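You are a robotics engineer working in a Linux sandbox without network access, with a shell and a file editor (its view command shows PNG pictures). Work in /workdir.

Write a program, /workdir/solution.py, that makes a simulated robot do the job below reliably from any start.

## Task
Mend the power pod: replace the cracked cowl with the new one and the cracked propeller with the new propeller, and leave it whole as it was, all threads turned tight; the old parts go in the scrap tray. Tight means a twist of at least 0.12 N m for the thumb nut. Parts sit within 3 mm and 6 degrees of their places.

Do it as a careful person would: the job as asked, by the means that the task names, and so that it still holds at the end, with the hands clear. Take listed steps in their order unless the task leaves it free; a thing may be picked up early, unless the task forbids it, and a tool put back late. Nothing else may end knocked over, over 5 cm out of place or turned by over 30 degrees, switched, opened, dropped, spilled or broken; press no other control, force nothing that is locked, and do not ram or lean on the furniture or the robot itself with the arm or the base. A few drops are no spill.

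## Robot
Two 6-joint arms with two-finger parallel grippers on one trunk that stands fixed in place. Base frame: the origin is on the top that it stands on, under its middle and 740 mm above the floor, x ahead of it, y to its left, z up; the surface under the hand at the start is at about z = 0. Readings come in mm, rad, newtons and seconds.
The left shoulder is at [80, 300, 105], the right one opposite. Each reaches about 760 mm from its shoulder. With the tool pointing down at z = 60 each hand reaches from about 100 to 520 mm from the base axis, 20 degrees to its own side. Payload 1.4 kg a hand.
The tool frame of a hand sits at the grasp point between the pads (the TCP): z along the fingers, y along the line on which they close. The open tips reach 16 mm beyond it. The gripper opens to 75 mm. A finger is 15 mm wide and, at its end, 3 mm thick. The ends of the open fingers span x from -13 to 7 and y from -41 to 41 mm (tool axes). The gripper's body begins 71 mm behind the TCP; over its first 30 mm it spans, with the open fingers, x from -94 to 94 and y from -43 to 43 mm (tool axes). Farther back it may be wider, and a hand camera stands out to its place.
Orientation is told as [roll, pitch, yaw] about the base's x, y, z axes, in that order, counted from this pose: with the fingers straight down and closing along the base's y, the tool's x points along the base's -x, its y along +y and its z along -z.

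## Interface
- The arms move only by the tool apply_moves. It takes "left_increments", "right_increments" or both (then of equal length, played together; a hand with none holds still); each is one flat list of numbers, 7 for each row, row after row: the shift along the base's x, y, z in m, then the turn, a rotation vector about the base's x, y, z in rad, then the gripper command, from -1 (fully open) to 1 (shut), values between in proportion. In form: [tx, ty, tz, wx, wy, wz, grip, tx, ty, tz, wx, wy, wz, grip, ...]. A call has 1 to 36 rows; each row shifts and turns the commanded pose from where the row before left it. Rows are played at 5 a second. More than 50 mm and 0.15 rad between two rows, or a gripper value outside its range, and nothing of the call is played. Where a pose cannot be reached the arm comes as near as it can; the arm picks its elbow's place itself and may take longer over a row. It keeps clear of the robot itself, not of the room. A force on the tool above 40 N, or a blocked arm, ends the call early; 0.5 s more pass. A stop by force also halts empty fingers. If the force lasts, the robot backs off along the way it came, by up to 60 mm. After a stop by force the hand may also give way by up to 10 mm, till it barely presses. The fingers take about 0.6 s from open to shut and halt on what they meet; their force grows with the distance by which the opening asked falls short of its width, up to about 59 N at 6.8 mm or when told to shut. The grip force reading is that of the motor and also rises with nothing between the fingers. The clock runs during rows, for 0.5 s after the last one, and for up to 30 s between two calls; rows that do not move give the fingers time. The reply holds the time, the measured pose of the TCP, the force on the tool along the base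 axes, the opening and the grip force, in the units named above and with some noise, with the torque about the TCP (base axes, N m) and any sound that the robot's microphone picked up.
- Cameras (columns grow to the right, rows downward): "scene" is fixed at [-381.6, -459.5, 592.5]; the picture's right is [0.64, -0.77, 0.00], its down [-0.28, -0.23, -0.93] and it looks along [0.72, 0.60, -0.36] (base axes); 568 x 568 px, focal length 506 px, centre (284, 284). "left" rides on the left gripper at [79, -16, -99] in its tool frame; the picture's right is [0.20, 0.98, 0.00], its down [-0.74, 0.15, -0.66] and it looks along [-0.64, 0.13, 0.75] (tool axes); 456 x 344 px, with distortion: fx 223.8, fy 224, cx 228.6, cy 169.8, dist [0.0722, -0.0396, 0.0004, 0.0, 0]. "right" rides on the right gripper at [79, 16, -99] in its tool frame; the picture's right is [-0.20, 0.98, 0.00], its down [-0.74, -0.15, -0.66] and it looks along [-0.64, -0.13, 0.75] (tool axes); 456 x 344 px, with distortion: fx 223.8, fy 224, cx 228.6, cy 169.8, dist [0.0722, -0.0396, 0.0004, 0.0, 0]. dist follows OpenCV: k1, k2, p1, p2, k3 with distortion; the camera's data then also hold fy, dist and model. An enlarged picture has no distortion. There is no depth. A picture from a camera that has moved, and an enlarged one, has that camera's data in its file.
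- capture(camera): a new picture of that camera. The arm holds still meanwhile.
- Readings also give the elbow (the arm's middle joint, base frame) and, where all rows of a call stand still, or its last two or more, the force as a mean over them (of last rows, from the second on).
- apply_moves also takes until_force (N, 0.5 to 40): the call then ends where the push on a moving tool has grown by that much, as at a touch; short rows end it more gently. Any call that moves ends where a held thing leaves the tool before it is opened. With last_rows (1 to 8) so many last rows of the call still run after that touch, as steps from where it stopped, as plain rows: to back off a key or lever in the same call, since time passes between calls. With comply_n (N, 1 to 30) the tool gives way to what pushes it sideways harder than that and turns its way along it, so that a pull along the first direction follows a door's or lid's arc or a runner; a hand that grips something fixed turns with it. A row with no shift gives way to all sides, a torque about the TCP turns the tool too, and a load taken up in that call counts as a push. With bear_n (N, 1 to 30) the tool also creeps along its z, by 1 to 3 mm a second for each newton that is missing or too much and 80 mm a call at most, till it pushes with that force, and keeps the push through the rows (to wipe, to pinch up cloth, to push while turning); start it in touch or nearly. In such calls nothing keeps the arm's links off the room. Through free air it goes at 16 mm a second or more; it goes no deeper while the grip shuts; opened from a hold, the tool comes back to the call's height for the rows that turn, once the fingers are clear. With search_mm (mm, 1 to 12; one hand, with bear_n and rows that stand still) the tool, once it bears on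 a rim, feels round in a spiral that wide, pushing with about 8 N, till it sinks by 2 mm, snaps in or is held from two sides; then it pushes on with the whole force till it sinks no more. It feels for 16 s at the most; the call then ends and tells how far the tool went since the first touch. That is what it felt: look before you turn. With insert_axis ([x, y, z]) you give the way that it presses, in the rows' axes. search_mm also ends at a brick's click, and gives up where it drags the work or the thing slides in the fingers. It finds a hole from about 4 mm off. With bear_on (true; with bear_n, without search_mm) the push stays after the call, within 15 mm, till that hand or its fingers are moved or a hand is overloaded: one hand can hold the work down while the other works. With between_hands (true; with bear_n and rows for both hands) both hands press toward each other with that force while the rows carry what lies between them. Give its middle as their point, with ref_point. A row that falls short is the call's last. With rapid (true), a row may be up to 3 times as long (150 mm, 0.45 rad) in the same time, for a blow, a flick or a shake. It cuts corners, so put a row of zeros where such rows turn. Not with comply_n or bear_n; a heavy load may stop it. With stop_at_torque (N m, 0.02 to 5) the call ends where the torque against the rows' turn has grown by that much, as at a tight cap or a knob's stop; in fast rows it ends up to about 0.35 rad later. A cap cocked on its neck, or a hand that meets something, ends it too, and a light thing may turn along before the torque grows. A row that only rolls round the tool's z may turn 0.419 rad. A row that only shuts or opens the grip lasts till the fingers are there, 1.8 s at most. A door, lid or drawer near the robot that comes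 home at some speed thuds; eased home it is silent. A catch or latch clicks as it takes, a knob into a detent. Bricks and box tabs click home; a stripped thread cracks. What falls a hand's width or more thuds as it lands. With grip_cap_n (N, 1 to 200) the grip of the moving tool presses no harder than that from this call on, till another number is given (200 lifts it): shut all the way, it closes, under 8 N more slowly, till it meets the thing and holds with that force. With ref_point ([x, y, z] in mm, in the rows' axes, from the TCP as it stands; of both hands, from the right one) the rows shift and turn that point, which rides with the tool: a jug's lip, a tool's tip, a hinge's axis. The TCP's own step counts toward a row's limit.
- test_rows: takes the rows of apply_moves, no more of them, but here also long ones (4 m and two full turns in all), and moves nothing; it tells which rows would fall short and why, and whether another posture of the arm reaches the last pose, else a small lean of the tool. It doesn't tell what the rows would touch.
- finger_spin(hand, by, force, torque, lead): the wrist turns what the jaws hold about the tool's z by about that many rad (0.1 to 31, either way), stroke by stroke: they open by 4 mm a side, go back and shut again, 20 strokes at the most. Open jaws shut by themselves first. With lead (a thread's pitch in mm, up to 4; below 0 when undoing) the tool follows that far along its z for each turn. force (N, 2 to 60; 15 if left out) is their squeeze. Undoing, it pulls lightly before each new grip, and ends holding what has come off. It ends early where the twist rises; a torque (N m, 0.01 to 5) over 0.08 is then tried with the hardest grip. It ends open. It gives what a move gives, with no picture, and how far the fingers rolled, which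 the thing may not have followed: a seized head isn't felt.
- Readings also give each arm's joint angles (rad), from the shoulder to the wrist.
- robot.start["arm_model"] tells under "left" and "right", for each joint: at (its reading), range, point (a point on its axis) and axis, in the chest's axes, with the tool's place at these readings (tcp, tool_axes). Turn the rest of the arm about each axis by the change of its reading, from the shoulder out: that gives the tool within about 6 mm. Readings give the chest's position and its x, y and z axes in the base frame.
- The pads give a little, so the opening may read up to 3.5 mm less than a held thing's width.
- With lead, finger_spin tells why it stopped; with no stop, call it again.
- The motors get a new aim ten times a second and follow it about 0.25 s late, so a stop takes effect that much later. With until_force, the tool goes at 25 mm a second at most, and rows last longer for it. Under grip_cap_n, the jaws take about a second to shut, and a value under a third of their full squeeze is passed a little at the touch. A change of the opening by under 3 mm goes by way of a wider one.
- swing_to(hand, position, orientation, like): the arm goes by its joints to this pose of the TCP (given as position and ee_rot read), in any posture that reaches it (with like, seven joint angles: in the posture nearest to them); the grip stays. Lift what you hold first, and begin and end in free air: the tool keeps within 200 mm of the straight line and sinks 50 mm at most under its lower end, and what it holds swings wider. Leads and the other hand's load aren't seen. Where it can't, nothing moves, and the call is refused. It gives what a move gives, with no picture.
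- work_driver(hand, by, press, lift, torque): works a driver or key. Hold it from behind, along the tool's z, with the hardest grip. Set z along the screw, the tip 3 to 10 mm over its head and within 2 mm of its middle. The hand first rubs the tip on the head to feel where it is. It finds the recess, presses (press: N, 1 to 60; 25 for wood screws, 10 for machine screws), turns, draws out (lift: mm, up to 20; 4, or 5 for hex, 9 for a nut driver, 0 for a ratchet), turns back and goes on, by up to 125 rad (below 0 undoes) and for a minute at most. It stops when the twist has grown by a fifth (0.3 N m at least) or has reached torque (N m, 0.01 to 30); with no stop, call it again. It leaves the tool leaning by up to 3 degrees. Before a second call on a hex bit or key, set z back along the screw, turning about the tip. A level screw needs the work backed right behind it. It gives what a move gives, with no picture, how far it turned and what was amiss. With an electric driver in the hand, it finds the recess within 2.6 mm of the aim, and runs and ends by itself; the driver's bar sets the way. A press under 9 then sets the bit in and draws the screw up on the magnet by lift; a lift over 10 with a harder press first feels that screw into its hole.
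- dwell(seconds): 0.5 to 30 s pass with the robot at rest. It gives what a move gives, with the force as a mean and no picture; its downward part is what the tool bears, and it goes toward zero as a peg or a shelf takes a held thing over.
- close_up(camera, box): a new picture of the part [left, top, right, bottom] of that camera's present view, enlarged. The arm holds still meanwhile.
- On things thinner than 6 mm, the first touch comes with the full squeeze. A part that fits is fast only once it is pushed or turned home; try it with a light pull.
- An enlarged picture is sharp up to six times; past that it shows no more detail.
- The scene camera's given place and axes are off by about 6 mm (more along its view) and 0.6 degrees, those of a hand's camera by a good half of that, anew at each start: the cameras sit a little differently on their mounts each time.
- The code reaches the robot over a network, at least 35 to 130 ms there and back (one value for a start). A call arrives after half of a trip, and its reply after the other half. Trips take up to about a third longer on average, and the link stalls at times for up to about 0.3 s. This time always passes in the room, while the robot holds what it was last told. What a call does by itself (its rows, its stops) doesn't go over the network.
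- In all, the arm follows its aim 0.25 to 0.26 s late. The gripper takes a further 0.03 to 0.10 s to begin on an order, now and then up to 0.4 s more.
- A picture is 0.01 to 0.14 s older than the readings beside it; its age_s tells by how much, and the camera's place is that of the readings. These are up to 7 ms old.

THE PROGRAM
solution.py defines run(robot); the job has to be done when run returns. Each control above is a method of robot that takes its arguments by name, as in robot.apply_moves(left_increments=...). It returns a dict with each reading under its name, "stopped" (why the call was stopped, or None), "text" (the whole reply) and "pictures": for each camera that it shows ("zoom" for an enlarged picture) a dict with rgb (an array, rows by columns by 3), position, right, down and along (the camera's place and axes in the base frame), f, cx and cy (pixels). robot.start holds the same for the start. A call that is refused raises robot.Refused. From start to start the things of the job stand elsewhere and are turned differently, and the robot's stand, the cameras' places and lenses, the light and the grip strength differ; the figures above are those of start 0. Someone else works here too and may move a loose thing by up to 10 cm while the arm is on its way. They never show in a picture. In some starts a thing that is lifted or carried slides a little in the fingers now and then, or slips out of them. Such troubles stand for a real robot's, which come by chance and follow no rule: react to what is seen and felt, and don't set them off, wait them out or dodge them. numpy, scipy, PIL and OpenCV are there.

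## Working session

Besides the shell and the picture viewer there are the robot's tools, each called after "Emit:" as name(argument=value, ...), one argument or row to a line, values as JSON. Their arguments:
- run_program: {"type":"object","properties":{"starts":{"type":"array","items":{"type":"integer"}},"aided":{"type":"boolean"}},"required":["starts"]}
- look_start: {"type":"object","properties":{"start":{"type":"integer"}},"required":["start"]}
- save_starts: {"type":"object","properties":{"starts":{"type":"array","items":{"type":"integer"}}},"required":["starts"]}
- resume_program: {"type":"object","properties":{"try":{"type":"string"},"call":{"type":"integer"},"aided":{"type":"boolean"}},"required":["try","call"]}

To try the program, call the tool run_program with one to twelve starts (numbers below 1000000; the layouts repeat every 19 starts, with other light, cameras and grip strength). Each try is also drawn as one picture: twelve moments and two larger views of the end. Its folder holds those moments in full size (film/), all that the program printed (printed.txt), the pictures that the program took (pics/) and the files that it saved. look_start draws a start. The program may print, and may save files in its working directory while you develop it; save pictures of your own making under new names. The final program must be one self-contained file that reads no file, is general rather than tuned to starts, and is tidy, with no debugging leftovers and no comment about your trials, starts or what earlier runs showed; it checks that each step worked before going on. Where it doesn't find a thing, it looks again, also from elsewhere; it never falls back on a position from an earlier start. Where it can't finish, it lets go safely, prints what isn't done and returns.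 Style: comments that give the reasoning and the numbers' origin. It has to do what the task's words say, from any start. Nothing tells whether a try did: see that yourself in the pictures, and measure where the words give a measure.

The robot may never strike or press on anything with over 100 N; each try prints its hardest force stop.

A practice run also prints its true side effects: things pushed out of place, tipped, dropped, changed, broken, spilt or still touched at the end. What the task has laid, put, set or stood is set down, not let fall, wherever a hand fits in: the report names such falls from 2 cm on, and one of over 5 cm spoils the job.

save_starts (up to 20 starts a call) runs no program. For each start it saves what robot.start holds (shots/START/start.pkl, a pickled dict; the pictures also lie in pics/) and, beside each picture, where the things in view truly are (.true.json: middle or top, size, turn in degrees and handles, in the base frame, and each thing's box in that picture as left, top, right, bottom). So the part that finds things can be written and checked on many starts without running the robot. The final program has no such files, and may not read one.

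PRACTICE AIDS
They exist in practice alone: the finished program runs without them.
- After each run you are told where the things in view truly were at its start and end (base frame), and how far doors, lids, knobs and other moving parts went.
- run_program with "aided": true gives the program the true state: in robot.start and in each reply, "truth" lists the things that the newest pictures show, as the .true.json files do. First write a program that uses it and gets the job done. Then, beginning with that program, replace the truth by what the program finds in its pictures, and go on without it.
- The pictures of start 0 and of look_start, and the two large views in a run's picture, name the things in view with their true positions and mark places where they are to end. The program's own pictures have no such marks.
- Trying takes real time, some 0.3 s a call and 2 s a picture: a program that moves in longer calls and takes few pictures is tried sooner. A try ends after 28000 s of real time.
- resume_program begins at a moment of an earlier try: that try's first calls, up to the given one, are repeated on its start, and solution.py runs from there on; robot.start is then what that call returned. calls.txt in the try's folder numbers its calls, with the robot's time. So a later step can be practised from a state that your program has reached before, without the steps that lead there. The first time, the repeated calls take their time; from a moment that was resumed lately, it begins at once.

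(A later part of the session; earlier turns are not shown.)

```bash
cd /workdir; ls; ls dev dev/src runs | head -120; wc -l dev/src/*.py; cat dev/src/60_job.py
```

```text
dev
pics
runs
shots
solution.py
start0
dev:
__pycache__
build.py
core.py
dbg.py
ed.py
errfit.py
finger_fit.py
harness.py
kin.py
meas.py
mont.py
src
stand_fit.py
state_a.pkl
state_b.pkl
state_c.pkl
state_d.pkl
state_e.pkl
state_f.pkl
state_g.pkl
state_h.pkl
state_i.pkl
state_j.pkl
xe.py
xlib.py
xp.py
xv.py

dev/src:
10_geometry.py
20_bodies.py
25_parts.py
30_vision.py
40_arm.py
50_bench.py
60_job.py

runs:
002_start1
003_start5
004_start1
005_start11
005_start4
006_start0
006_start5
007_start9
009_start1
010_start1
011_start1
012_start1
013_start1
014_start1
015_start1
016_start1
017_start1
018_start1
019_start1
020_start1
021_start1
022_start1
023_start1
024_start1
025_start1
026_start1
027_start1
028_start0
028_start5
029_start0
029_start5
  107 dev/src/10_geometry.py
  288 dev/src/20_bodies.py
   14 dev/src/25_parts.py
  221 dev/src/30_vision.py
  268 dev/src/40_arm.py
  240 dev/src/50_bench.py
  416 dev/src/60_job.py
 1554 total


# ---------------------------------------------------------------------- job

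class Job(Bench):
    """Takes the pod apart from the top, and builds it up again with the new parts."""

    LEANS = np.radians([0, 4, 8, 12, 16, 20, 25, 30, 35])
    TURNS = np.radians([0, 20, -20, 40, -40, 60, -60, 80, -80, 100, -100])      # of the hand, from facing outward
    OVER_SHAFT = SHAFT_TIP + 6.0
    THREAD = 6.0                # mm, and as many turns: from where the nut takes the thread to where it is tight
    TIGHT = 0.38                # N m: the 0.12 asked for, and well over the 0.15 that friction adds to the reading

    def __init__(self, robot):
        super().__init__(robot)
        self.cluttered = []     # spots that turned out not to be bare
        self.steps = [(self.cone, TABLE), (self.nut, TABLE), (self.washer, TABLE), (self.old_propeller, SCRAP),
                      (self.backplate, TABLE), (self.old_cowl, SCRAP),
                      (self.new_cowl, POD), (self.backplate, POD), (self.new_propeller, POD), (self.washer, POD),
                      (self.nut, POD), (self.cone, POD)]

    # Planning. A grasp is the pose of the thing in the tool frame.

    @staticmethod
    def gripping(thing, pose, yaw, lean):
        """The tool's pose on a thing. Leaning, the near corner of the fingertips is lowest, so the grip moves toward it."""
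        axes, tip = tool_axes(yaw, lean), np.array([5 * np.sin(lean), 0, Fingers.TIP])
        return frame(pose[:3, 3] + (thing.level + (Fingers.NEAR - tip[0]) * np.sin(lean)) * Z - axes @ tip, axes)

    def plan(self, thing, destination):
        """The grasp with the least lean by which the hand can both take the thing and deliver it."""
        outward = self.arm.azimuth(thing.pose[:3, 3])
        # Scrap gets some lean to spare, which is reach in case the tray is moved off meanwhile.
        for lean in self.LEANS[self.LEANS > 15 * DEG if destination == SCRAP and thing.place == POD else slice(None)]:
            yaws = outward + self.TURNS
            if isinstance(thing.body, Propeller):
                # The blades pass out between the fingers; there is room for 17 degrees of skew if need be.
                skews = (0, 17, -17) if lean > 18 * DEG else (0,)
                yaws = [yaw_of(thing.pose) + (side + skew) * DEG for skew in skews for side in (90, -90)]
            for yaw in yaws:
                grasp = inverse(self.gripping(thing, thing.pose, yaw, lean)) @ thing.pose
                if self.workable(thing, thing.place, thing.pose, grasp):
                    if next(self.places(thing, destination, grasp), None) is not None:
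                        return grasp
                    if not thing.body.period:
                        break
        raise Trouble(f"the {self.arm.name} hand has no way to get the {thing} {destination}")

    def workable(self, thing, place, pose, grasp):
        """Whether the hand can go straight down to the thing at this pose and up again."""
        arm, tool = self.arm, pose @ inverse(grasp)
        if place == POD:
            return arm.reaches([lifted(tool, 3)], 0.01) and self.turn_on_shaft(thing, pose, grasp) is not None
        points = carry(tool, Fingers(thing.opening).hull())
        if pose is not thing.pose:
            body = thing.body
            points = np.vstack([points, carry(pose, list(product(body.high[0] * np.r_[-1, 1], np.linspace(-1, 1, 15) * body.high[1], [0])))])
        return (all(distance_to(*other, points) > 4 for other in self.bodies(but=thing))
                and arm.reaches([lifted(tool, -10), lifted(tool, thing.headroom)]) and arm.clear_of_itself(tool, thing.opening))

    def turn_on_shaft(self, thing, pose, grasp):
        """The turn from its seat in which a part can pass the shaft's tip. Lean gains height only to a hand that faces outward."""
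        tool, axis = pose @ inverse(grasp), pose[:3, 3]
        aside = wrap(yaw_of(tool) - self.arm.azimuth(axis))
        for turn in -aside * np.linspace(0, 1, 4) if isinstance(thing.body, Propeller) else [0.0]:
            if self.arm.reaches([about(axis, turn * Z, (self.OVER_SHAFT - thing.seat) * Z) @ tool], 0.045):
                return turn
        return None

    def places(self, thing, destination, grasp):
        """The poses that a thing so gripped can be given at its destination, best first."""
        arm = self.arm
        if destination == POD:
            spots = [self.seated(thing)]
        elif destination == SCRAP:
            # The propeller lies along one side of the tray, and the cowl stands beside it.
            across, along = (38, (0,)) if thing.body.period else (20, (-65, 0, 65))
            spots = [self.tray.pose @ frame((x, y, Tray.FLOOR)) for x in (-across, across) for y in along]
            spots.sort(key=lambda spot: abs(norm(spot[:3, 3] - arm.foot) - 320))
        else:
            spots = self.parking(thing)
        for spot in spots:
            point = spot[:3, 3]
            yaws = arm.azimuth(point) - yaw_of(inverse(grasp)) + self.TURNS
            if thing.body.period and destination != TABLE:
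                yaws = sorted(yaw_of(spot) + np.r_[0, np.pi], key=lambda yaw: abs(wrap(yaw - yaws[0])))
            for yaw in yaws:
                if all(norm(point - other) > 45 for other in self.cluttered) and self.workable(thing, destination, upright(point, yaw), grasp):
                    yield upright(point, yaw)

    def parking(self, thing):
        """Spots of the table near the pod with room round them; no farther out than 260 mm, to keep off what stands behind."""
        others, costs = self.bodies(but=thing), []
        for radius, angle in product((185, 210, 235, 260), np.radians(range(-70, 71, 7))):
            point = self.arm.foot + radius * heading(angle)
            room = min(distance_to(*other, point[None]) for other in others) - thing.body.width / 2
            if room > 25 and not self.in_tray(point):
                costs.append((norm(point - self.stand[:3, 3]) + 4 * max(55 - room, 0) + max(220 - radius, 0), tuple(point)))
        return [frame(point) for _, point in sorted(costs)[:25]]

    # Taking

    def fetch(self, thing, destination):
        """Go over the thing, look at it once more (it may have been moved), grip it and lift it clear."""
        for _ in range(5):
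            arm, expected = self.arm, thing.pose
            grasp = self.plan(thing, destination)
            tool = expected @ inverse(grasp)
            arm.travel(arm.at_height(tool, tool[2, 3] + thing.headroom), thing.opening)
            self.locate(thing)
            moved = difference(thing.pose, expected)
            if self.arm is arm and norm(moved[:3]) < 12 and norm(moved[3:]) < 6 * DEG and norm((arm.pose - tool)[:2, 3]) < 15:
                break
            self.use(arm)
        else:
            raise Trouble(f"the {thing} is not where it is sought")
        tool, was = thing.pose @ inverse(grasp), thing.place
        if thing.flat and was != POD:
            # Resting the fingertips beside a flat part tells its height better than the picture does.
            floor = lifted(tool, -thing.level)
            arm.move(lifted(floor, 8), pace=8)
            over = arm.touch_down(floor)
            if over > 4.5:
                raise Trouble(f"the fingers came down on the {thing}")
            thing.pose = lifted(thing.pose, over)
            arm.push(lifted(floor, over + 1.2))
        else:
            arm.move(arm.at_height(tool, tool[2, 3] + 7), pace=8)
            arm.move(tool, pace=4)
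        arm.grip(0)
        self.take_hold(thing)
        if was == POD:
            turn = self.turn_on_shaft(thing, thing.pose, grasp) or 0.0
            turned = about(thing.pose[:3, 3], turn * Z, 2 * Z) @ tool
            self.lift(turned, lifted(turned, self.OVER_SHAFT - thing.seat - 2))
        else:
            self.lift(lifted(arm.pose, 12), lifted(arm.pose, thing.headroom))

    def locate(self, thing):
        """Bring the thing's pose up to date from just above it."""
        if thing.place == POD:
            self.sight_pod()
            seen = self.examine(self.arm, thing, thing.pose, 5) if thing.body.period else None
            thing.pose = thing.pose if seen is None else self.seated(thing, yaw_of(seen))
            return
        seen = self.examine(self.arm, thing, thing.pose, 18)
        self.search(thing) if seen is None else self.note(thing, seen)

    def take_hold(self, thing):
        arm = self.arm
        if not thing.fills(arm.gap):
            raise Trouble(f"the fingers did not close on the {thing}")
        arm.held, arm.grasp, thing.place = thing, inverse(arm.pose) @ thing.pose, HAND
        arm.grasp[1, 3] = 0         # the fingers have centred it

    def lift(self, *goals):
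        arm = self.arm
        arm.push(*goals, pace=6)
        if not arm.held.fills(arm.gap) or goals[-1][2, 3] - arm.pose[2, 3] > 5:
            raise Trouble(f"the {arm.held} did not come up")

    def check_hold(self):
        """See how the thing sits in the fingers now, for it may have slid."""
        arm = self.arm
        thing, body, guess = arm.held, arm.held.body, arm.pose @ arm.grasp
        if not thing.fills(arm.gap):
            raise Trouble(f"the {thing} is out of the fingers")
        half = max(body.width / 2 + 7, 30 if body.period else 0)
        view = arm.look(carry(guess, list(product((-half, half), (-half, half), (-6, body.height + 6)))))
        view.blockers = [(Fingers(body.width + 1), arm.pose)]
        fit = track(view, body, guess, 4, 2 * DEG, 3 * DEG if body.period else None)
        if fit.share < 0.6:
            # Between two pads a thing can slide along them and tip about the line on which they close.
            tipped = [about(arm.pose[:3, 3], angle * arm.pose[:3, 1]) @ guess for angle in np.radians([-16, -8, 0, 8, 16])]
            fit = best([fit, *(track(view, body, pose, 12, 4 * DEG, 6 * DEG if body.period else None) for pose in tipped)])
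        if fit.share < 0.4:
            raise Trouble(f"the {thing} cannot be made out in the fingers")
        sunk = (fit.pose[:3, 3] - guess[:3, 3]) @ guess[:3, 2]
        arm.grasp = inverse(arm.pose) @ fit.pose
        if thing.flat and abs(sunk) < 3:
            self.correct_height(-sunk)

    def correct_height(self, rise):
        """A picture tells a part's direction finely but its distance only to 3 mm; a height known by touch settles that."""
        arm = self.arm
        sight = centre_of(arm.held.body, arm.grasp) - arm.camera[:3, 3]
        arm.grasp = frame(sight * rise / (sight @ arm.grasp[:3, 2])) @ arm.grasp

    # Putting down

    def set_down(self, thing, destination):
        """Stand the thing on a bare spot of the table or in the tray, by touch, and see that it lies there."""
        arm = self.arm
        if destination == SCRAP:
            self.aimed_at(self.tray.pose[:3, 3])
            self.locate(self.tray)
        for pose in self.places(thing, destination, arm.grasp):
            tool = pose @ inverse(arm.grasp)
            arm.travel(arm.at_height(tool, tool[2, 3] + 115))
            if destination == SCRAP or self.is_bare(pose[:3, 3], thing.body.width / 2 + 22):
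                break
            self.cluttered.append(pose[:3, 3])
        else:
            raise Trouble(f"there is no place for the {thing} {destination}")
        self.check_hold()
        tool = pose @ inverse(arm.grasp)
        arm.move(lifted(tool, thing.headroom), lifted(tool, 10))
        if arm.touch_down(tool) > 7:
            raise Trouble(f"the {thing} came down on something")
        thing.floor = pose[2, 3]
        self.release(thing, destination)
        self.locate(thing)
        if destination == SCRAP and not self.in_tray(thing.pose[:3, 3]):
            thing.place = TABLE
            raise Trouble(f"the {thing} did not end in the tray")

    def release(self, thing, place):
        arm = self.arm
        arm.push(lifted(arm.pose, -0.5))
        pose, tool = arm.pose @ arm.grasp, arm.pose
        arm.grip(min(thing.opening, thing.body.width + 11))
        arm.held, thing.place = None, place
        thing.pose = self.seated(thing, yaw_of(pose)) if place == POD else upright(pose[:3, 3], yaw_of(pose))
        arm.move(arm.at_height(tool, tool[2, 3] + 10), arm.at_height(tool, tool[2, 3] + thing.headroom), pace=10)

    def put_on(self, thing):
        """Bring the part over the shaft, feel it on, press it onto its seat and let go."""
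        arm = self.arm
        seat = next(self.places(thing, POD, arm.grasp), None)
        if seat is None:
            raise Trouble(f"the {thing} cannot be put on as it is held")
        over = upright(seat[:3, 3], yaw_of(seat) + self.turn_on_shaft(thing, seat, arm.grasp))
        tool = lifted(over, self.OVER_SHAFT - thing.seat) @ inverse(arm.grasp)
        arm.travel(arm.at_height(tool, tool[2, 3] + 6))
        self.find_shaft(lifted(over, SHAFT_TIP - thing.seat))
        if thing is self.nut:
            seat = lifted(seat, self.THREAD)
        else:
            arm.push(lifted(over, 4) @ inverse(arm.grasp), lifted(seat, 4) @ inverse(arm.grasp), pace=5)
        arm.heard.clear()
        for depth in (6, 8, 11, 14, None):
            if depth is None:
                raise Trouble(f"the {thing} does not go home")
            self.press(seat, depth, twist=0 if depth == 6 or thing.body.period else 8 * DEG, circle=0 if depth == 6 else 2.0)
            home = (arm.pose @ arm.grasp)[2, 3] - seat[2, 3] < 2.5
            if home and (thing is not self.cone or arm.heard[-1:] == ["snap"]):
                break
        self.release(thing, POD)

    def press(self, pose, depth, twist, circle):
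        """Aim the held part that deep past a pose, and there work it to and fro and round a little circle."""
        arm = self.arm
        phases = np.linspace(0, 1, 11)[1:] * np.pi if circle else []
        shakes = [about(pose[:3, 3], twist * np.sin(2 * phase) * Z, circle * np.sin(phase) * heading(4 * phase) - phase / 2 * Z)
                  for phase in phases]
        deep = lifted(pose, -depth) @ inverse(arm.grasp)
        arm.push(deep, *(shake @ deep for shake in shakes), *([lifted(deep, -4)] if circle else []))

    def find_shaft(self, tip):
        """Peck at the shaft's tip till the bore takes it. It does from 1.2 mm off, and a move ends about that far astray."""
        arm = self.arm
        outward, shift = rotation(yaw_of(arm.pose) * Z), np.zeros(3)
        # The pictures are least sure along the sight, so the pecks spread that way first.
        offsets = [(0, 0), (0, 0), (1.3, 0), (-1.3, 0), (0, 0), (0, 1.3), (0, -1.3), (2.5, 0), (0, 0), (-2.5, 0), (1.5, 1.5), (-1.5, -1.5)]
        for count, offset in enumerate(offsets):
            if count % 4 == 0:
                self.check_hold()
                self.sight_pod()
                arm.move(lifted(tip, 4.5) @ inverse(arm.grasp), pace=5)
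            aim = frame(outward @ (*offset, 0)) @ tip
            arm.aim = arm.joints
            arm.push(frame(shift + 3 * Z) @ aim @ inverse(arm.grasp))
            self.press(frame(shift) @ aim, 4.7, twist=12 * DEG, circle=1.5)
            off = (arm.pose @ arm.grasp - aim)[:3, 3]
            if off[2] < -4.5:
                return
            shift -= 0.5 * off * (1, 1, 0)
            # Stuck, it rests on the tip's chamfer, which tells its height in the fingers.
            if count % 4 == 0 and abs(off[2] + 0.8) > 1:
                self.correct_height(-0.7 * (off[2] + 0.8))
            arm.push(lifted(tip, 4.5) @ inverse(arm.grasp))
        raise Trouble(f"the {arm.held} does not find the shaft")

    # The thumb nut. The robot's own finger_spin sinks onto the washer here, so the strokes are made by hand.

    def stroke(self, rise):
        """The grip on the seated nut, and how far the hand can swing to each side of it while rising by so much."""
        seat = self.seated(self.nut)
        for lean, swing in product(self.LEANS, np.radians([100, 88, 76, 64])):
            tool = self.gripping(self.nut, seat, self.arm.azimuth(seat[:3, 3]), lean)
            if self.arm.reaches([about(seat[:3, 3], side * swing * Z, rise * Z) @ tool for side in (-1, 1)]):
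                return tool, swing, lean
        raise Trouble("the hand cannot swing round the nut")

    def arc(self, tool, start, end, step):
        """Postures round the shaft between two (angle, rise) pairs."""
        count = int(np.ceil(abs(end[0] - start[0]) / step))
        goals = [about(self.stand[:3, 3], angle * Z, rise * Z) @ tool for angle, rise in np.linspace(start, end, count + 1)[1:]]
        return self.arm.path(goals, 40, turn=0.45)

    def go_to_nut(self, tool, angle):
        arm = self.arm
        arm.travel(arm.at_height(tool, tool[2, 3] + 25), self.nut.opening)
        self.sight_pod()
        arm.move(lifted(tool, 2), pace=6)
        arm.follow(self.arc(tool, (0, 2), (angle, 2), 0.14))

    def unscrew(self):
        """Undo the nut stroke by stroke, with a light pull after each, till it comes up."""
        arm, nut, axis = self.arm, self.nut, self.stand[:3, 3]
        tool, swing, lean = self.stroke(2 * self.THREAD + 1)
        quick = 0.35 / (1 + lean / (20 * DEG))      # a leaning wrist goes a long way round
        self.go_to_nut(tool, -swing)
        for turns in np.arange(0, 2 * self.THREAD, swing / np.pi):
            start, end = (-swing, min(turns, self.THREAD)), (swing, min(turns + swing / np.pi, self.THREAD))
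            arm.move(about(axis, -swing * Z, start[1] * Z) @ tool)
            rows = [arm.aim, *self.arc(tool, start, end, quick if turns else 0.12)]
            arm.follow(rows + rows[-1:], [0] * (len(rows) + 1), rapid=True)
            if not nut.fills(arm.gap):
                raise Trouble("the fingers lost the nut")
            before = arm.pose[2, 3]
            if turns > self.THREAD - 2:
                arm.push(about(axis, swing * Z, (end[1] + 6) * Z) @ tool)
            if arm.pose[2, 3] - before > 3.5:
                nut.pose = lifted(self.seated(nut), self.THREAD + arm.pose[2, 3] - before)
                self.take_hold(nut)
                arm.follow(self.arc(tool, (swing, end[1] + 6), (0, end[1] + 7), 0.14))
                top = lifted(tool, self.OVER_SHAFT - nut.seat)
                return self.lift(arm.at_height(top, top[2, 3]))
            rows = [arm.aim, *self.arc(tool, end, (-swing, end[1]), quick)]
            arm.follow(rows, [nut.opening] * len(rows), rapid=True)
        raise Trouble("the nut does not come off")

    def tighten(self):
        """Run the nut down, then turn it on in small steps till the twist is there."""
        arm, nut, axis = self.arm, self.nut, self.stand[:3, 3]
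        tool, swing, lean = self.stroke(3)
        quick = 0.35 / (1 + lean / (20 * DEG))
        self.go_to_nut(tool, swing)
        for turns in np.arange(0, 2 * self.THREAD, swing / np.pi):
            arm.move(about(axis, swing * Z, Z) @ tool)
            arm.grip(0)
            if not nut.fills(arm.gap):
                raise Trouble("the fingers did not close on the nut")
            # Fingers that slip on a tight nut walk off it, so the last strokes are slow enough to stop in time.
            rows = self.arc(tool, (swing, 0), (-swing, -0.5), quick if turns + swing / np.pi < self.THREAD - 0.7 else 0.11)
            stop = arm.play(rows + rows[-1:], rapid=True, stop_at_torque=0.17)
            if stop and "torque" not in stop:
                raise Trouble(f"the hand was stopped at the nut ({stop})")
            tight = bool(stop or arm.torque[2] > 0.2) and self.snug()
            if tight:
                arm.push(arm.pose)
            angle = wrap(yaw_of(arm.pose) - yaw_of(tool))
            rows = [arm.aim, *self.arc(tool, (angle, 0), (0 if tight else swing, 1), quick)]
            arm.follow(rows, [nut.opening] * len(rows), rapid=True)
            if tight:
                return arm.move(arm.at_height(tool, tool[2, 3] + nut.headroom), pace=8)
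        raise Trouble("the nut does not get tight")

    def snug(self):
        """The wrist gives 1 degree for 0.2 N m, so steps of 1.5 degrees build the twist up gently."""
        arm, start = self.arm, self.arm.pose
        for step in range(1, 11):
            arm.push(about(self.stand[:3, 3], -1.5 * DEG * step * Z) @ start)
            if arm.torque[2] > self.TIGHT:
                return True
        return False

    # The whole

    def transfer(self, thing, destination):
        """Get a thing to its destination; after a mishap, from wherever it has got to."""
        for attempt in range(5):
            try:
                if thing.place != destination:
                    ends = [thing.pose, {POD: self.stand, SCRAP: self.tray.pose, TABLE: thing.pose}[destination]]
                    self.use(self.arms_for(*(pose[:3, 3] for pose in ends))[0])
                    self.unscrew() if thing is self.nut and thing.place == POD else self.fetch(thing, destination)
                    self.put_on(thing) if destination == POD else self.set_down(thing, destination)
                if thing is self.nut and destination == POD:
                    self.tighten()
                return
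            except Trouble as trouble:
                print(f"Trouble with the {thing}: {trouble}.")
                self.recover()
        raise Trouble(f"the {thing} could not be got {destination}")

    def recover(self):
        """Empty the hand safely: what it still holds is set down on the table."""
        arm = self.arm
        thing = arm.held
        if thing and thing.fills(arm.gap):
            pose = arm.pose @ arm.grasp
            if norm((pose - self.stand)[:2, 3]) < 10 and pose[2, 3] < self.OVER_SHAFT:
                arm.push(arm.at_height(arm.pose, arm.pose[2, 3] + self.OVER_SHAFT - pose[2, 3]), pace=6)
            return self.set_down(thing, TABLE)
        if thing:
            pose = arm.pose @ arm.grasp
            arm.held, thing.place, thing.floor = None, TABLE, 0.0
            thing.pose = upright(pose[:3, 3] * (1, 1, 0), yaw_of(pose))
        arm.grip(min(max(arm.gap + 10, 30), arm.OPEN))

    def work(self):
        self.take_stock()
        while self.steps:
            self.transfer(*self.steps[0])
            print("The {} is {}.".format(*self.steps.pop(0)))
        self.withdraw()


def run(robot):
    job = Job(robot)
    try:
        job.work()
    except Trouble as trouble:
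        print(f"Stopped: {trouble}.")
```

```bash
cd /workdir; cat dev/src/40_arm.py
```

```text
# --------------------------------------------------------------------- arm

Sighting = namedtuple("Sighting", "joints stand root")


class Arm(Camera):
    """One arm, moved in true poses.

    The motors' readings miss the true pose by several degrees, but smoothly: by an offset
    at each joint and a shift of the whole arm. These errors are fitted to the sightings
    of the stand, and all moves go through the fitted model."""

    # Spreads of the errors: joint offsets, shift of the tool, tilt of the foot, sag of shoulder
    # and elbow, turn and remaining shift of the camera on its mount.
    SPREADS = np.r_[np.array([1.0, 1.5, 1.5, 4.0, 3.0, 3.0]) * DEG, [10.0] * 3, [0.2 * DEG] * 2, [0.5 * DEG] * 2,
                    [0.4 * DEG] * 3, [0.3] * 3]
    OPEN = 75.0
    CRUISE = 195.0              # of the tool on long ways: what it holds then passes 25 mm over the shaft
    LEANS = np.arange(0, 50, 2.5) * DEG
    STOP_MARGIN = 0.03          # rad kept from each joint's end: the aim leads the reading by up to 0.02

    def __init__(self, robot, side):
        super().__init__(robot, side)
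        model = robot.start["arm_model"][side]
        chest = np.array(robot.start["chest position"])
        self.used = [k for k, axis in enumerate(model["axis"]) if np.any(axis)]
        self.at = np.array(model["at"])[self.used]
        self.limits = np.array(model["range"])[self.used]
        self.points = np.array(model["point"])[self.used] + chest
        self.axes = unit(np.array(model["axis"])[self.used])
        self.first_tool = frame_of(model["tcp"] + chest, model["tool_axes"])
        self.foot = self.points[0] * (1, 1, 0)
        self.told_mount = inverse(self.first_tool) @ self.lens.told
        self.mount = self.told_mount
        self.sightings = []
        self.pivot = self.at
        self.set_errors(np.zeros(len(self.SPREADS)))
        self.opening = self.OPEN
        self.held = self.grasp = None           # the thing in the fingers, and its pose in the tool frame
        self.heard = []
        self.read(robot.start)
        self.aim = self.joints

    def read(self, reply):
        self.heard += [reply["heard"]] if "heard" in reply else []
        self.joints = np.array(reply[self.name + "_joint angles"])[self.used]
        self.gap = reply[self.name + "_finger_gap"]
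        self.force = np.array(reply[self.name + "_force"])
        self.torque = np.array(reply[self.name + "_torque"])

    # The model

    def chain(self, joints):
        """The tool's pose at these angles, and its Jacobian."""
        pose, axes, points = np.eye(4), np.empty((6, 3)), np.empty((6, 3))
        for k in range(6):
            axes[k], points[k] = pose[:3, :3] @ self.axes[k], carry(pose, self.points[k])
            pose = pose @ about(self.points[k], self.axes[k] * (joints[k] - self.at[k]))
        pose = pose @ self.first_tool
        return pose, np.vstack([np.cross(axes, pose[:3, 3] - points).T, axes.T])

    def set_errors(self, errors):
        self.errors = errors
        self.local = self.room = np.eye(4)
        told = self.chain(self.pivot)[0][:3, 3]
        off = self.true_pose(self.pivot)[:3, 3]
        self.room = about(off, np.r_[errors[9:11], 0], told - off + errors[6:9])
        self.camera = about(Z * Fingers.TIP, errors[13:16], errors[16:19]) @ self.mount

    def true_joints(self, joints):
        # The sag follows how far the upper arm and the forearm reach out.
        upper, fore = np.sin(joints[1]), np.sin(joints[1] + joints[2])
        return joints + self.errors[:6] + np.r_[0, self.errors[11] * (upper + fore - 1.3), self.errors[12] * (fore - 1), 0, 0, 0]

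    def true_pose(self, joints):
        return self.local @ self.room @ self.chain(self.true_joints(joints))[0]

    @property
    def pose(self):
        return self.true_pose(self.joints)

    def solve(self, goal, joints=None, told=False, margin=STOP_MARGIN):
        """The angles that bring the tool to a true pose, or None if it is out of reach."""
        if joints is None:
            joints = self.seed(goal)
        goal = goal if told else inverse(self.local @ self.room) @ goal
        for _ in range(25):
            pose, jacobian = self.chain(joints if told else self.true_joints(joints))
            miss = difference(goal, pose)
            if norm(miss[:3]) < 0.01 and norm(miss[3:]) < 5e-5:
                return joints if told or min((joints - self.limits[:, 0]).min(), (self.limits[:, 1] - joints).min()) > margin else None
            step = np.linalg.lstsq(jacobian, miss, rcond=1e-9)[0]
            joints = joints + step * min(1.0, 0.5 / abs(step).max())
        return None

    def seed(self, goal):
        """An elbow-up posture that faces the goal."""
        swing = self.azimuth(goal[:3, 3])
        roll = wrap(yaw_of(goal) - swing)
        return np.array([swing * self.axes[0, 2], 0.4, 1.4, 1.3, np.pi / 2, roll * np.sign(self.axes[5, 2])])

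    def azimuth(self, point):
        return bearing(point - self.foot)

    def reaches(self, goals, spare=0.025):
        return all(self.solve(goal, margin=self.STOP_MARGIN + spare) is not None for goal in goals)

    def leaning(self, pose, lean):
        return about(pose[:3, 3], -lean * heading(self.azimuth(pose[:3, 3]) + np.pi / 2)) @ pose

    def at_height(self, pose, height):
        """The same pose at another height. The wrist cannot point straight down high up, so it leans out as it must."""
        pose = lifted(pose, height - pose[2, 3])
        for lean in self.LEANS:
            if self.reaches([self.leaning(pose, lean)]):
                return self.leaning(pose, lean)
        raise Trouble(f"the {self.name} hand does not reach {np.round(pose[:3, 3])}")

    def facing(self, target, height=CRUISE, lean=0.0, turn=0.0, angle=22 * DEG):
        """A pose from which the camera sees the target that angle off the fingers' way; they hide all past 32 degrees."""
        for more in self.LEANS:
            pose = self.leaning(frame(target, tool_axes(self.azimuth(target) + turn, 0)), lean + more)
            sight, eye = pose[:3, :3] @ (-np.sin(angle), 0, np.cos(angle)), pose[:3, :3] @ self.camera[:3, 3]
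            place = target - eye + sight * (height + eye[2] - target[2]) / min(sight[2], -0.3)
            ahead = heading(self.azimuth(target))
            pose[:3, 3] = (place + ahead * max(160 - (place - self.foot) @ ahead, 0)) * (1, 1, 0) + height * Z
            if self.reaches([pose]):
                return pose
        raise Trouble(f"the {self.name} hand finds no place to look at {np.round(target)}")

    def clear_of_itself(self, goal, opening):
        """Near its foot the hand may meet the arm's own base; the robot tells, for a pose 6 mm nearer still."""
        if norm((goal[:3, 3] - self.foot)[:2]) > 260:
            return True
        joints = self.solve(frame(-6 * heading(self.azimuth(goal[:3, 3]))) @ goal)
        if joints is None:
            return False
        reply = self.robot.test_rows(**{self.name + "_increments": self.row(self.joints, joints, opening)})
        return not any("would fall short" in key for key in reply)

    def calibrate(self, stand, free_stand=False):
        """Fit the errors to all sightings, and the stand's place with them if it is not known yet."""
        def stand_at(values):
            return about(stand[:3, 3], values[-1] * Z, np.r_[values[-3:-1], 0]) @ stand if free_stand else stand

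        def misses(scaled):
            values = scaled * spreads
            self.set_errors(values[:len(self.SPREADS)])
            return np.concatenate([seen.root @ difference(seen.stand, inverse(self.true_pose(seen.joints) @ self.camera)
                                                          @ stand_at(values)) for seen in self.sightings] + [scaled])

        spreads = np.r_[self.SPREADS, [100.0, 100.0, 1.0] if free_stand else []]
        scaled = least_squares(misses, np.zeros(len(spreads)), max_nfev=8).x
        if len(self.sightings) > 3:         # enough of them to outvote a bad one
            scaled = least_squares(misses, scaled, loss="soft_l1", f_scale=2.0, max_nfev=10).x
        misses(scaled)
        return stand_at(scaled * spreads)

    def note_sighting(self, view, fit):
        """Keep a fit of the stand, in the camera's axes, weighted by how well it and the model can be trusted."""
        to_camera = np.kron(np.eye(2), view.pose[:3, :3].T)
        spread = to_camera @ np.linalg.inv(fit.information + 1e-4 * np.eye(6)) @ to_camera.T
        spread += np.diag([0.3] * 3 + [0.1 * DEG] * 3) ** 2
        self.sightings.append(Sighting(self.joints, inverse(view.pose) @ fit.pose,
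                                       np.linalg.cholesky(np.linalg.inv(spread)).T))

    # The camera

    def look(self, points=None):
        self.lens.pose = self.pose @ self.camera
        view = self.shoot(points)
        # The picture tells the camera's place more finely than the rounded joint readings do.
        fine = self.solve(view.told @ inverse(self.told_mount), self.joints, told=True)
        self.joints = self.joints if fine is None else fine
        view.pose = self.pose @ self.camera
        view.blockers = [(Fingers(self.gap), self.pose)] + ([(self.held.body, self.pose @ self.grasp)] if self.held else [])
        return view

    def find_mount(self):
        """The open fingers' outlines tell where the camera sits on the hand."""
        fingers = Fingers(self.OPEN)
        view = self.look(carry(self.pose, [(0, -52, 26), (0, 52, 26), (6, -58, -25), (6, 58, -25), (-25, 0, -10)]))
        view.blockers = []
        fit = track(view, fingers, self.pose, 11, 1e-4)
        if fit.share > 0.7:
            self.mount = inverse(fit.pose) @ self.pose @ self.mount
            self.set_errors(self.errors)
        return fit.share > 0.7

    # Moves

    def row(self, since, to, opening):
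        step = difference(self.chain(to)[0], self.chain(since)[0])
        return np.r_[step[:3] / 1000, step[3:], 1 - 2 * opening / self.OPEN].tolist()

    def play(self, postures, openings=None, **options):
        """Send the arm through these postures, a row each; tells why it stopped early, if it did."""
        openings = [self.opening] * len(postures) if openings is None else openings
        rows = list(map(self.row, [self.aim, *postures], postures, openings))
        for first in range(0, len(rows), 36):
            try:
                reply = self.robot.apply_moves(**{self.name + "_increments": sum(rows[first:first + 36], [])}, **options)
            except self.robot.Refused as refusal:
                self.aim = self.joints
                raise Trouble(f"a move of the {self.name} hand was refused ({refusal})")
            self.read(reply)
            self.opening = openings[:first + 36][-1]
            stop = reply["stopped"] or next((key for key in reply if "out of reach" in key), None)
            if stop:
                self.aim = self.joints
                return stop
        self.aim = postures[-1]
        return None

    def follow(self, postures, openings=None, **options):
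        stop = self.play(postures, openings, **options)
        if stop:
            raise Trouble(f"the {self.name} hand was stopped ({stop})")

    def path(self, goals, pace, joints=None, turn=0.12):
        """Postures along straight lines through the goals, pace mm and turn rad apart at most."""
        postures, joints = [], self.aim if joints is None else joints
        for goal in goals:
            start = self.true_pose(joints)
            way = difference(goal, start)
            count = max(1, int(np.ceil(max(norm(way[:3]) / pace, norm(way[3:]) / turn))))
            for k in range(1, count + 1):
                joints = self.solve(stepped(start, way * k / count), joints, margin=0.0)
                if joints is None:
                    raise Trouble(f"the {self.name} hand does not reach {np.round(goal[:3, 3])}")
                postures.append(joints)
        return postures

    def push(self, *goals, pace=4.0):
        """Move the aim only: where something holds the hand back, the soft joints press on it, about 1 N a mm."""
        postures = self.path(goals, pace)
        self.follow(postures + postures[-1:])

    def move(self, *goals, pace=15.0):
        """Move through free air. The step is reckoned from the reading, so the lag of the joints drops out."""
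        self.aim = self.joints
        self.push(*goals, pace=pace)

    def travel(self, goal, opening=None):
        """Up to the cruising height, along the joints so as to curve round the arm's foot, and down to the goal."""
        self.aim, start = self.joints, self.pose
        up = self.path([self.at_height(start, max(self.CRUISE, start[2, 3]))], 25)
        over = self.solve(self.at_height(goal, max(self.CRUISE, goal[2, 3])))
        poses = [self.chain(joints)[0] for joints in np.linspace(up[-1], over, 9)]
        steps = np.array(list(map(difference, poses[1:], poses)))
        count = int(np.ceil(8 * max(norm(steps[:, :3]).max() / 32, norm(steps[:, 3:]).max() / 0.13, 0.1)))
        down = self.path([goal], 25, over)
        rest = [*np.linspace(up[-1], over, count + 1)[1:], *down, down[-1]]
        self.follow(up + rest, [self.opening] * len(up) + [self.opening if opening is None else opening] * len(rest))

    def touch_down(self, goal):
        """Go down through a pose till something holds the hand back by 2.5 mm; tells how far over the pose that is."""
        for depth in (4, 8, 12, 16):
            self.push(lifted(goal, -depth))
            over = self.pose[2, 3] - goal[2, 3]
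            if over + depth > 2.5:
                return over
        raise Trouble(f"the {self.name} hand met nothing to rest on")

    def grip(self, opening):
        self.follow([self.aim], [opening])
```

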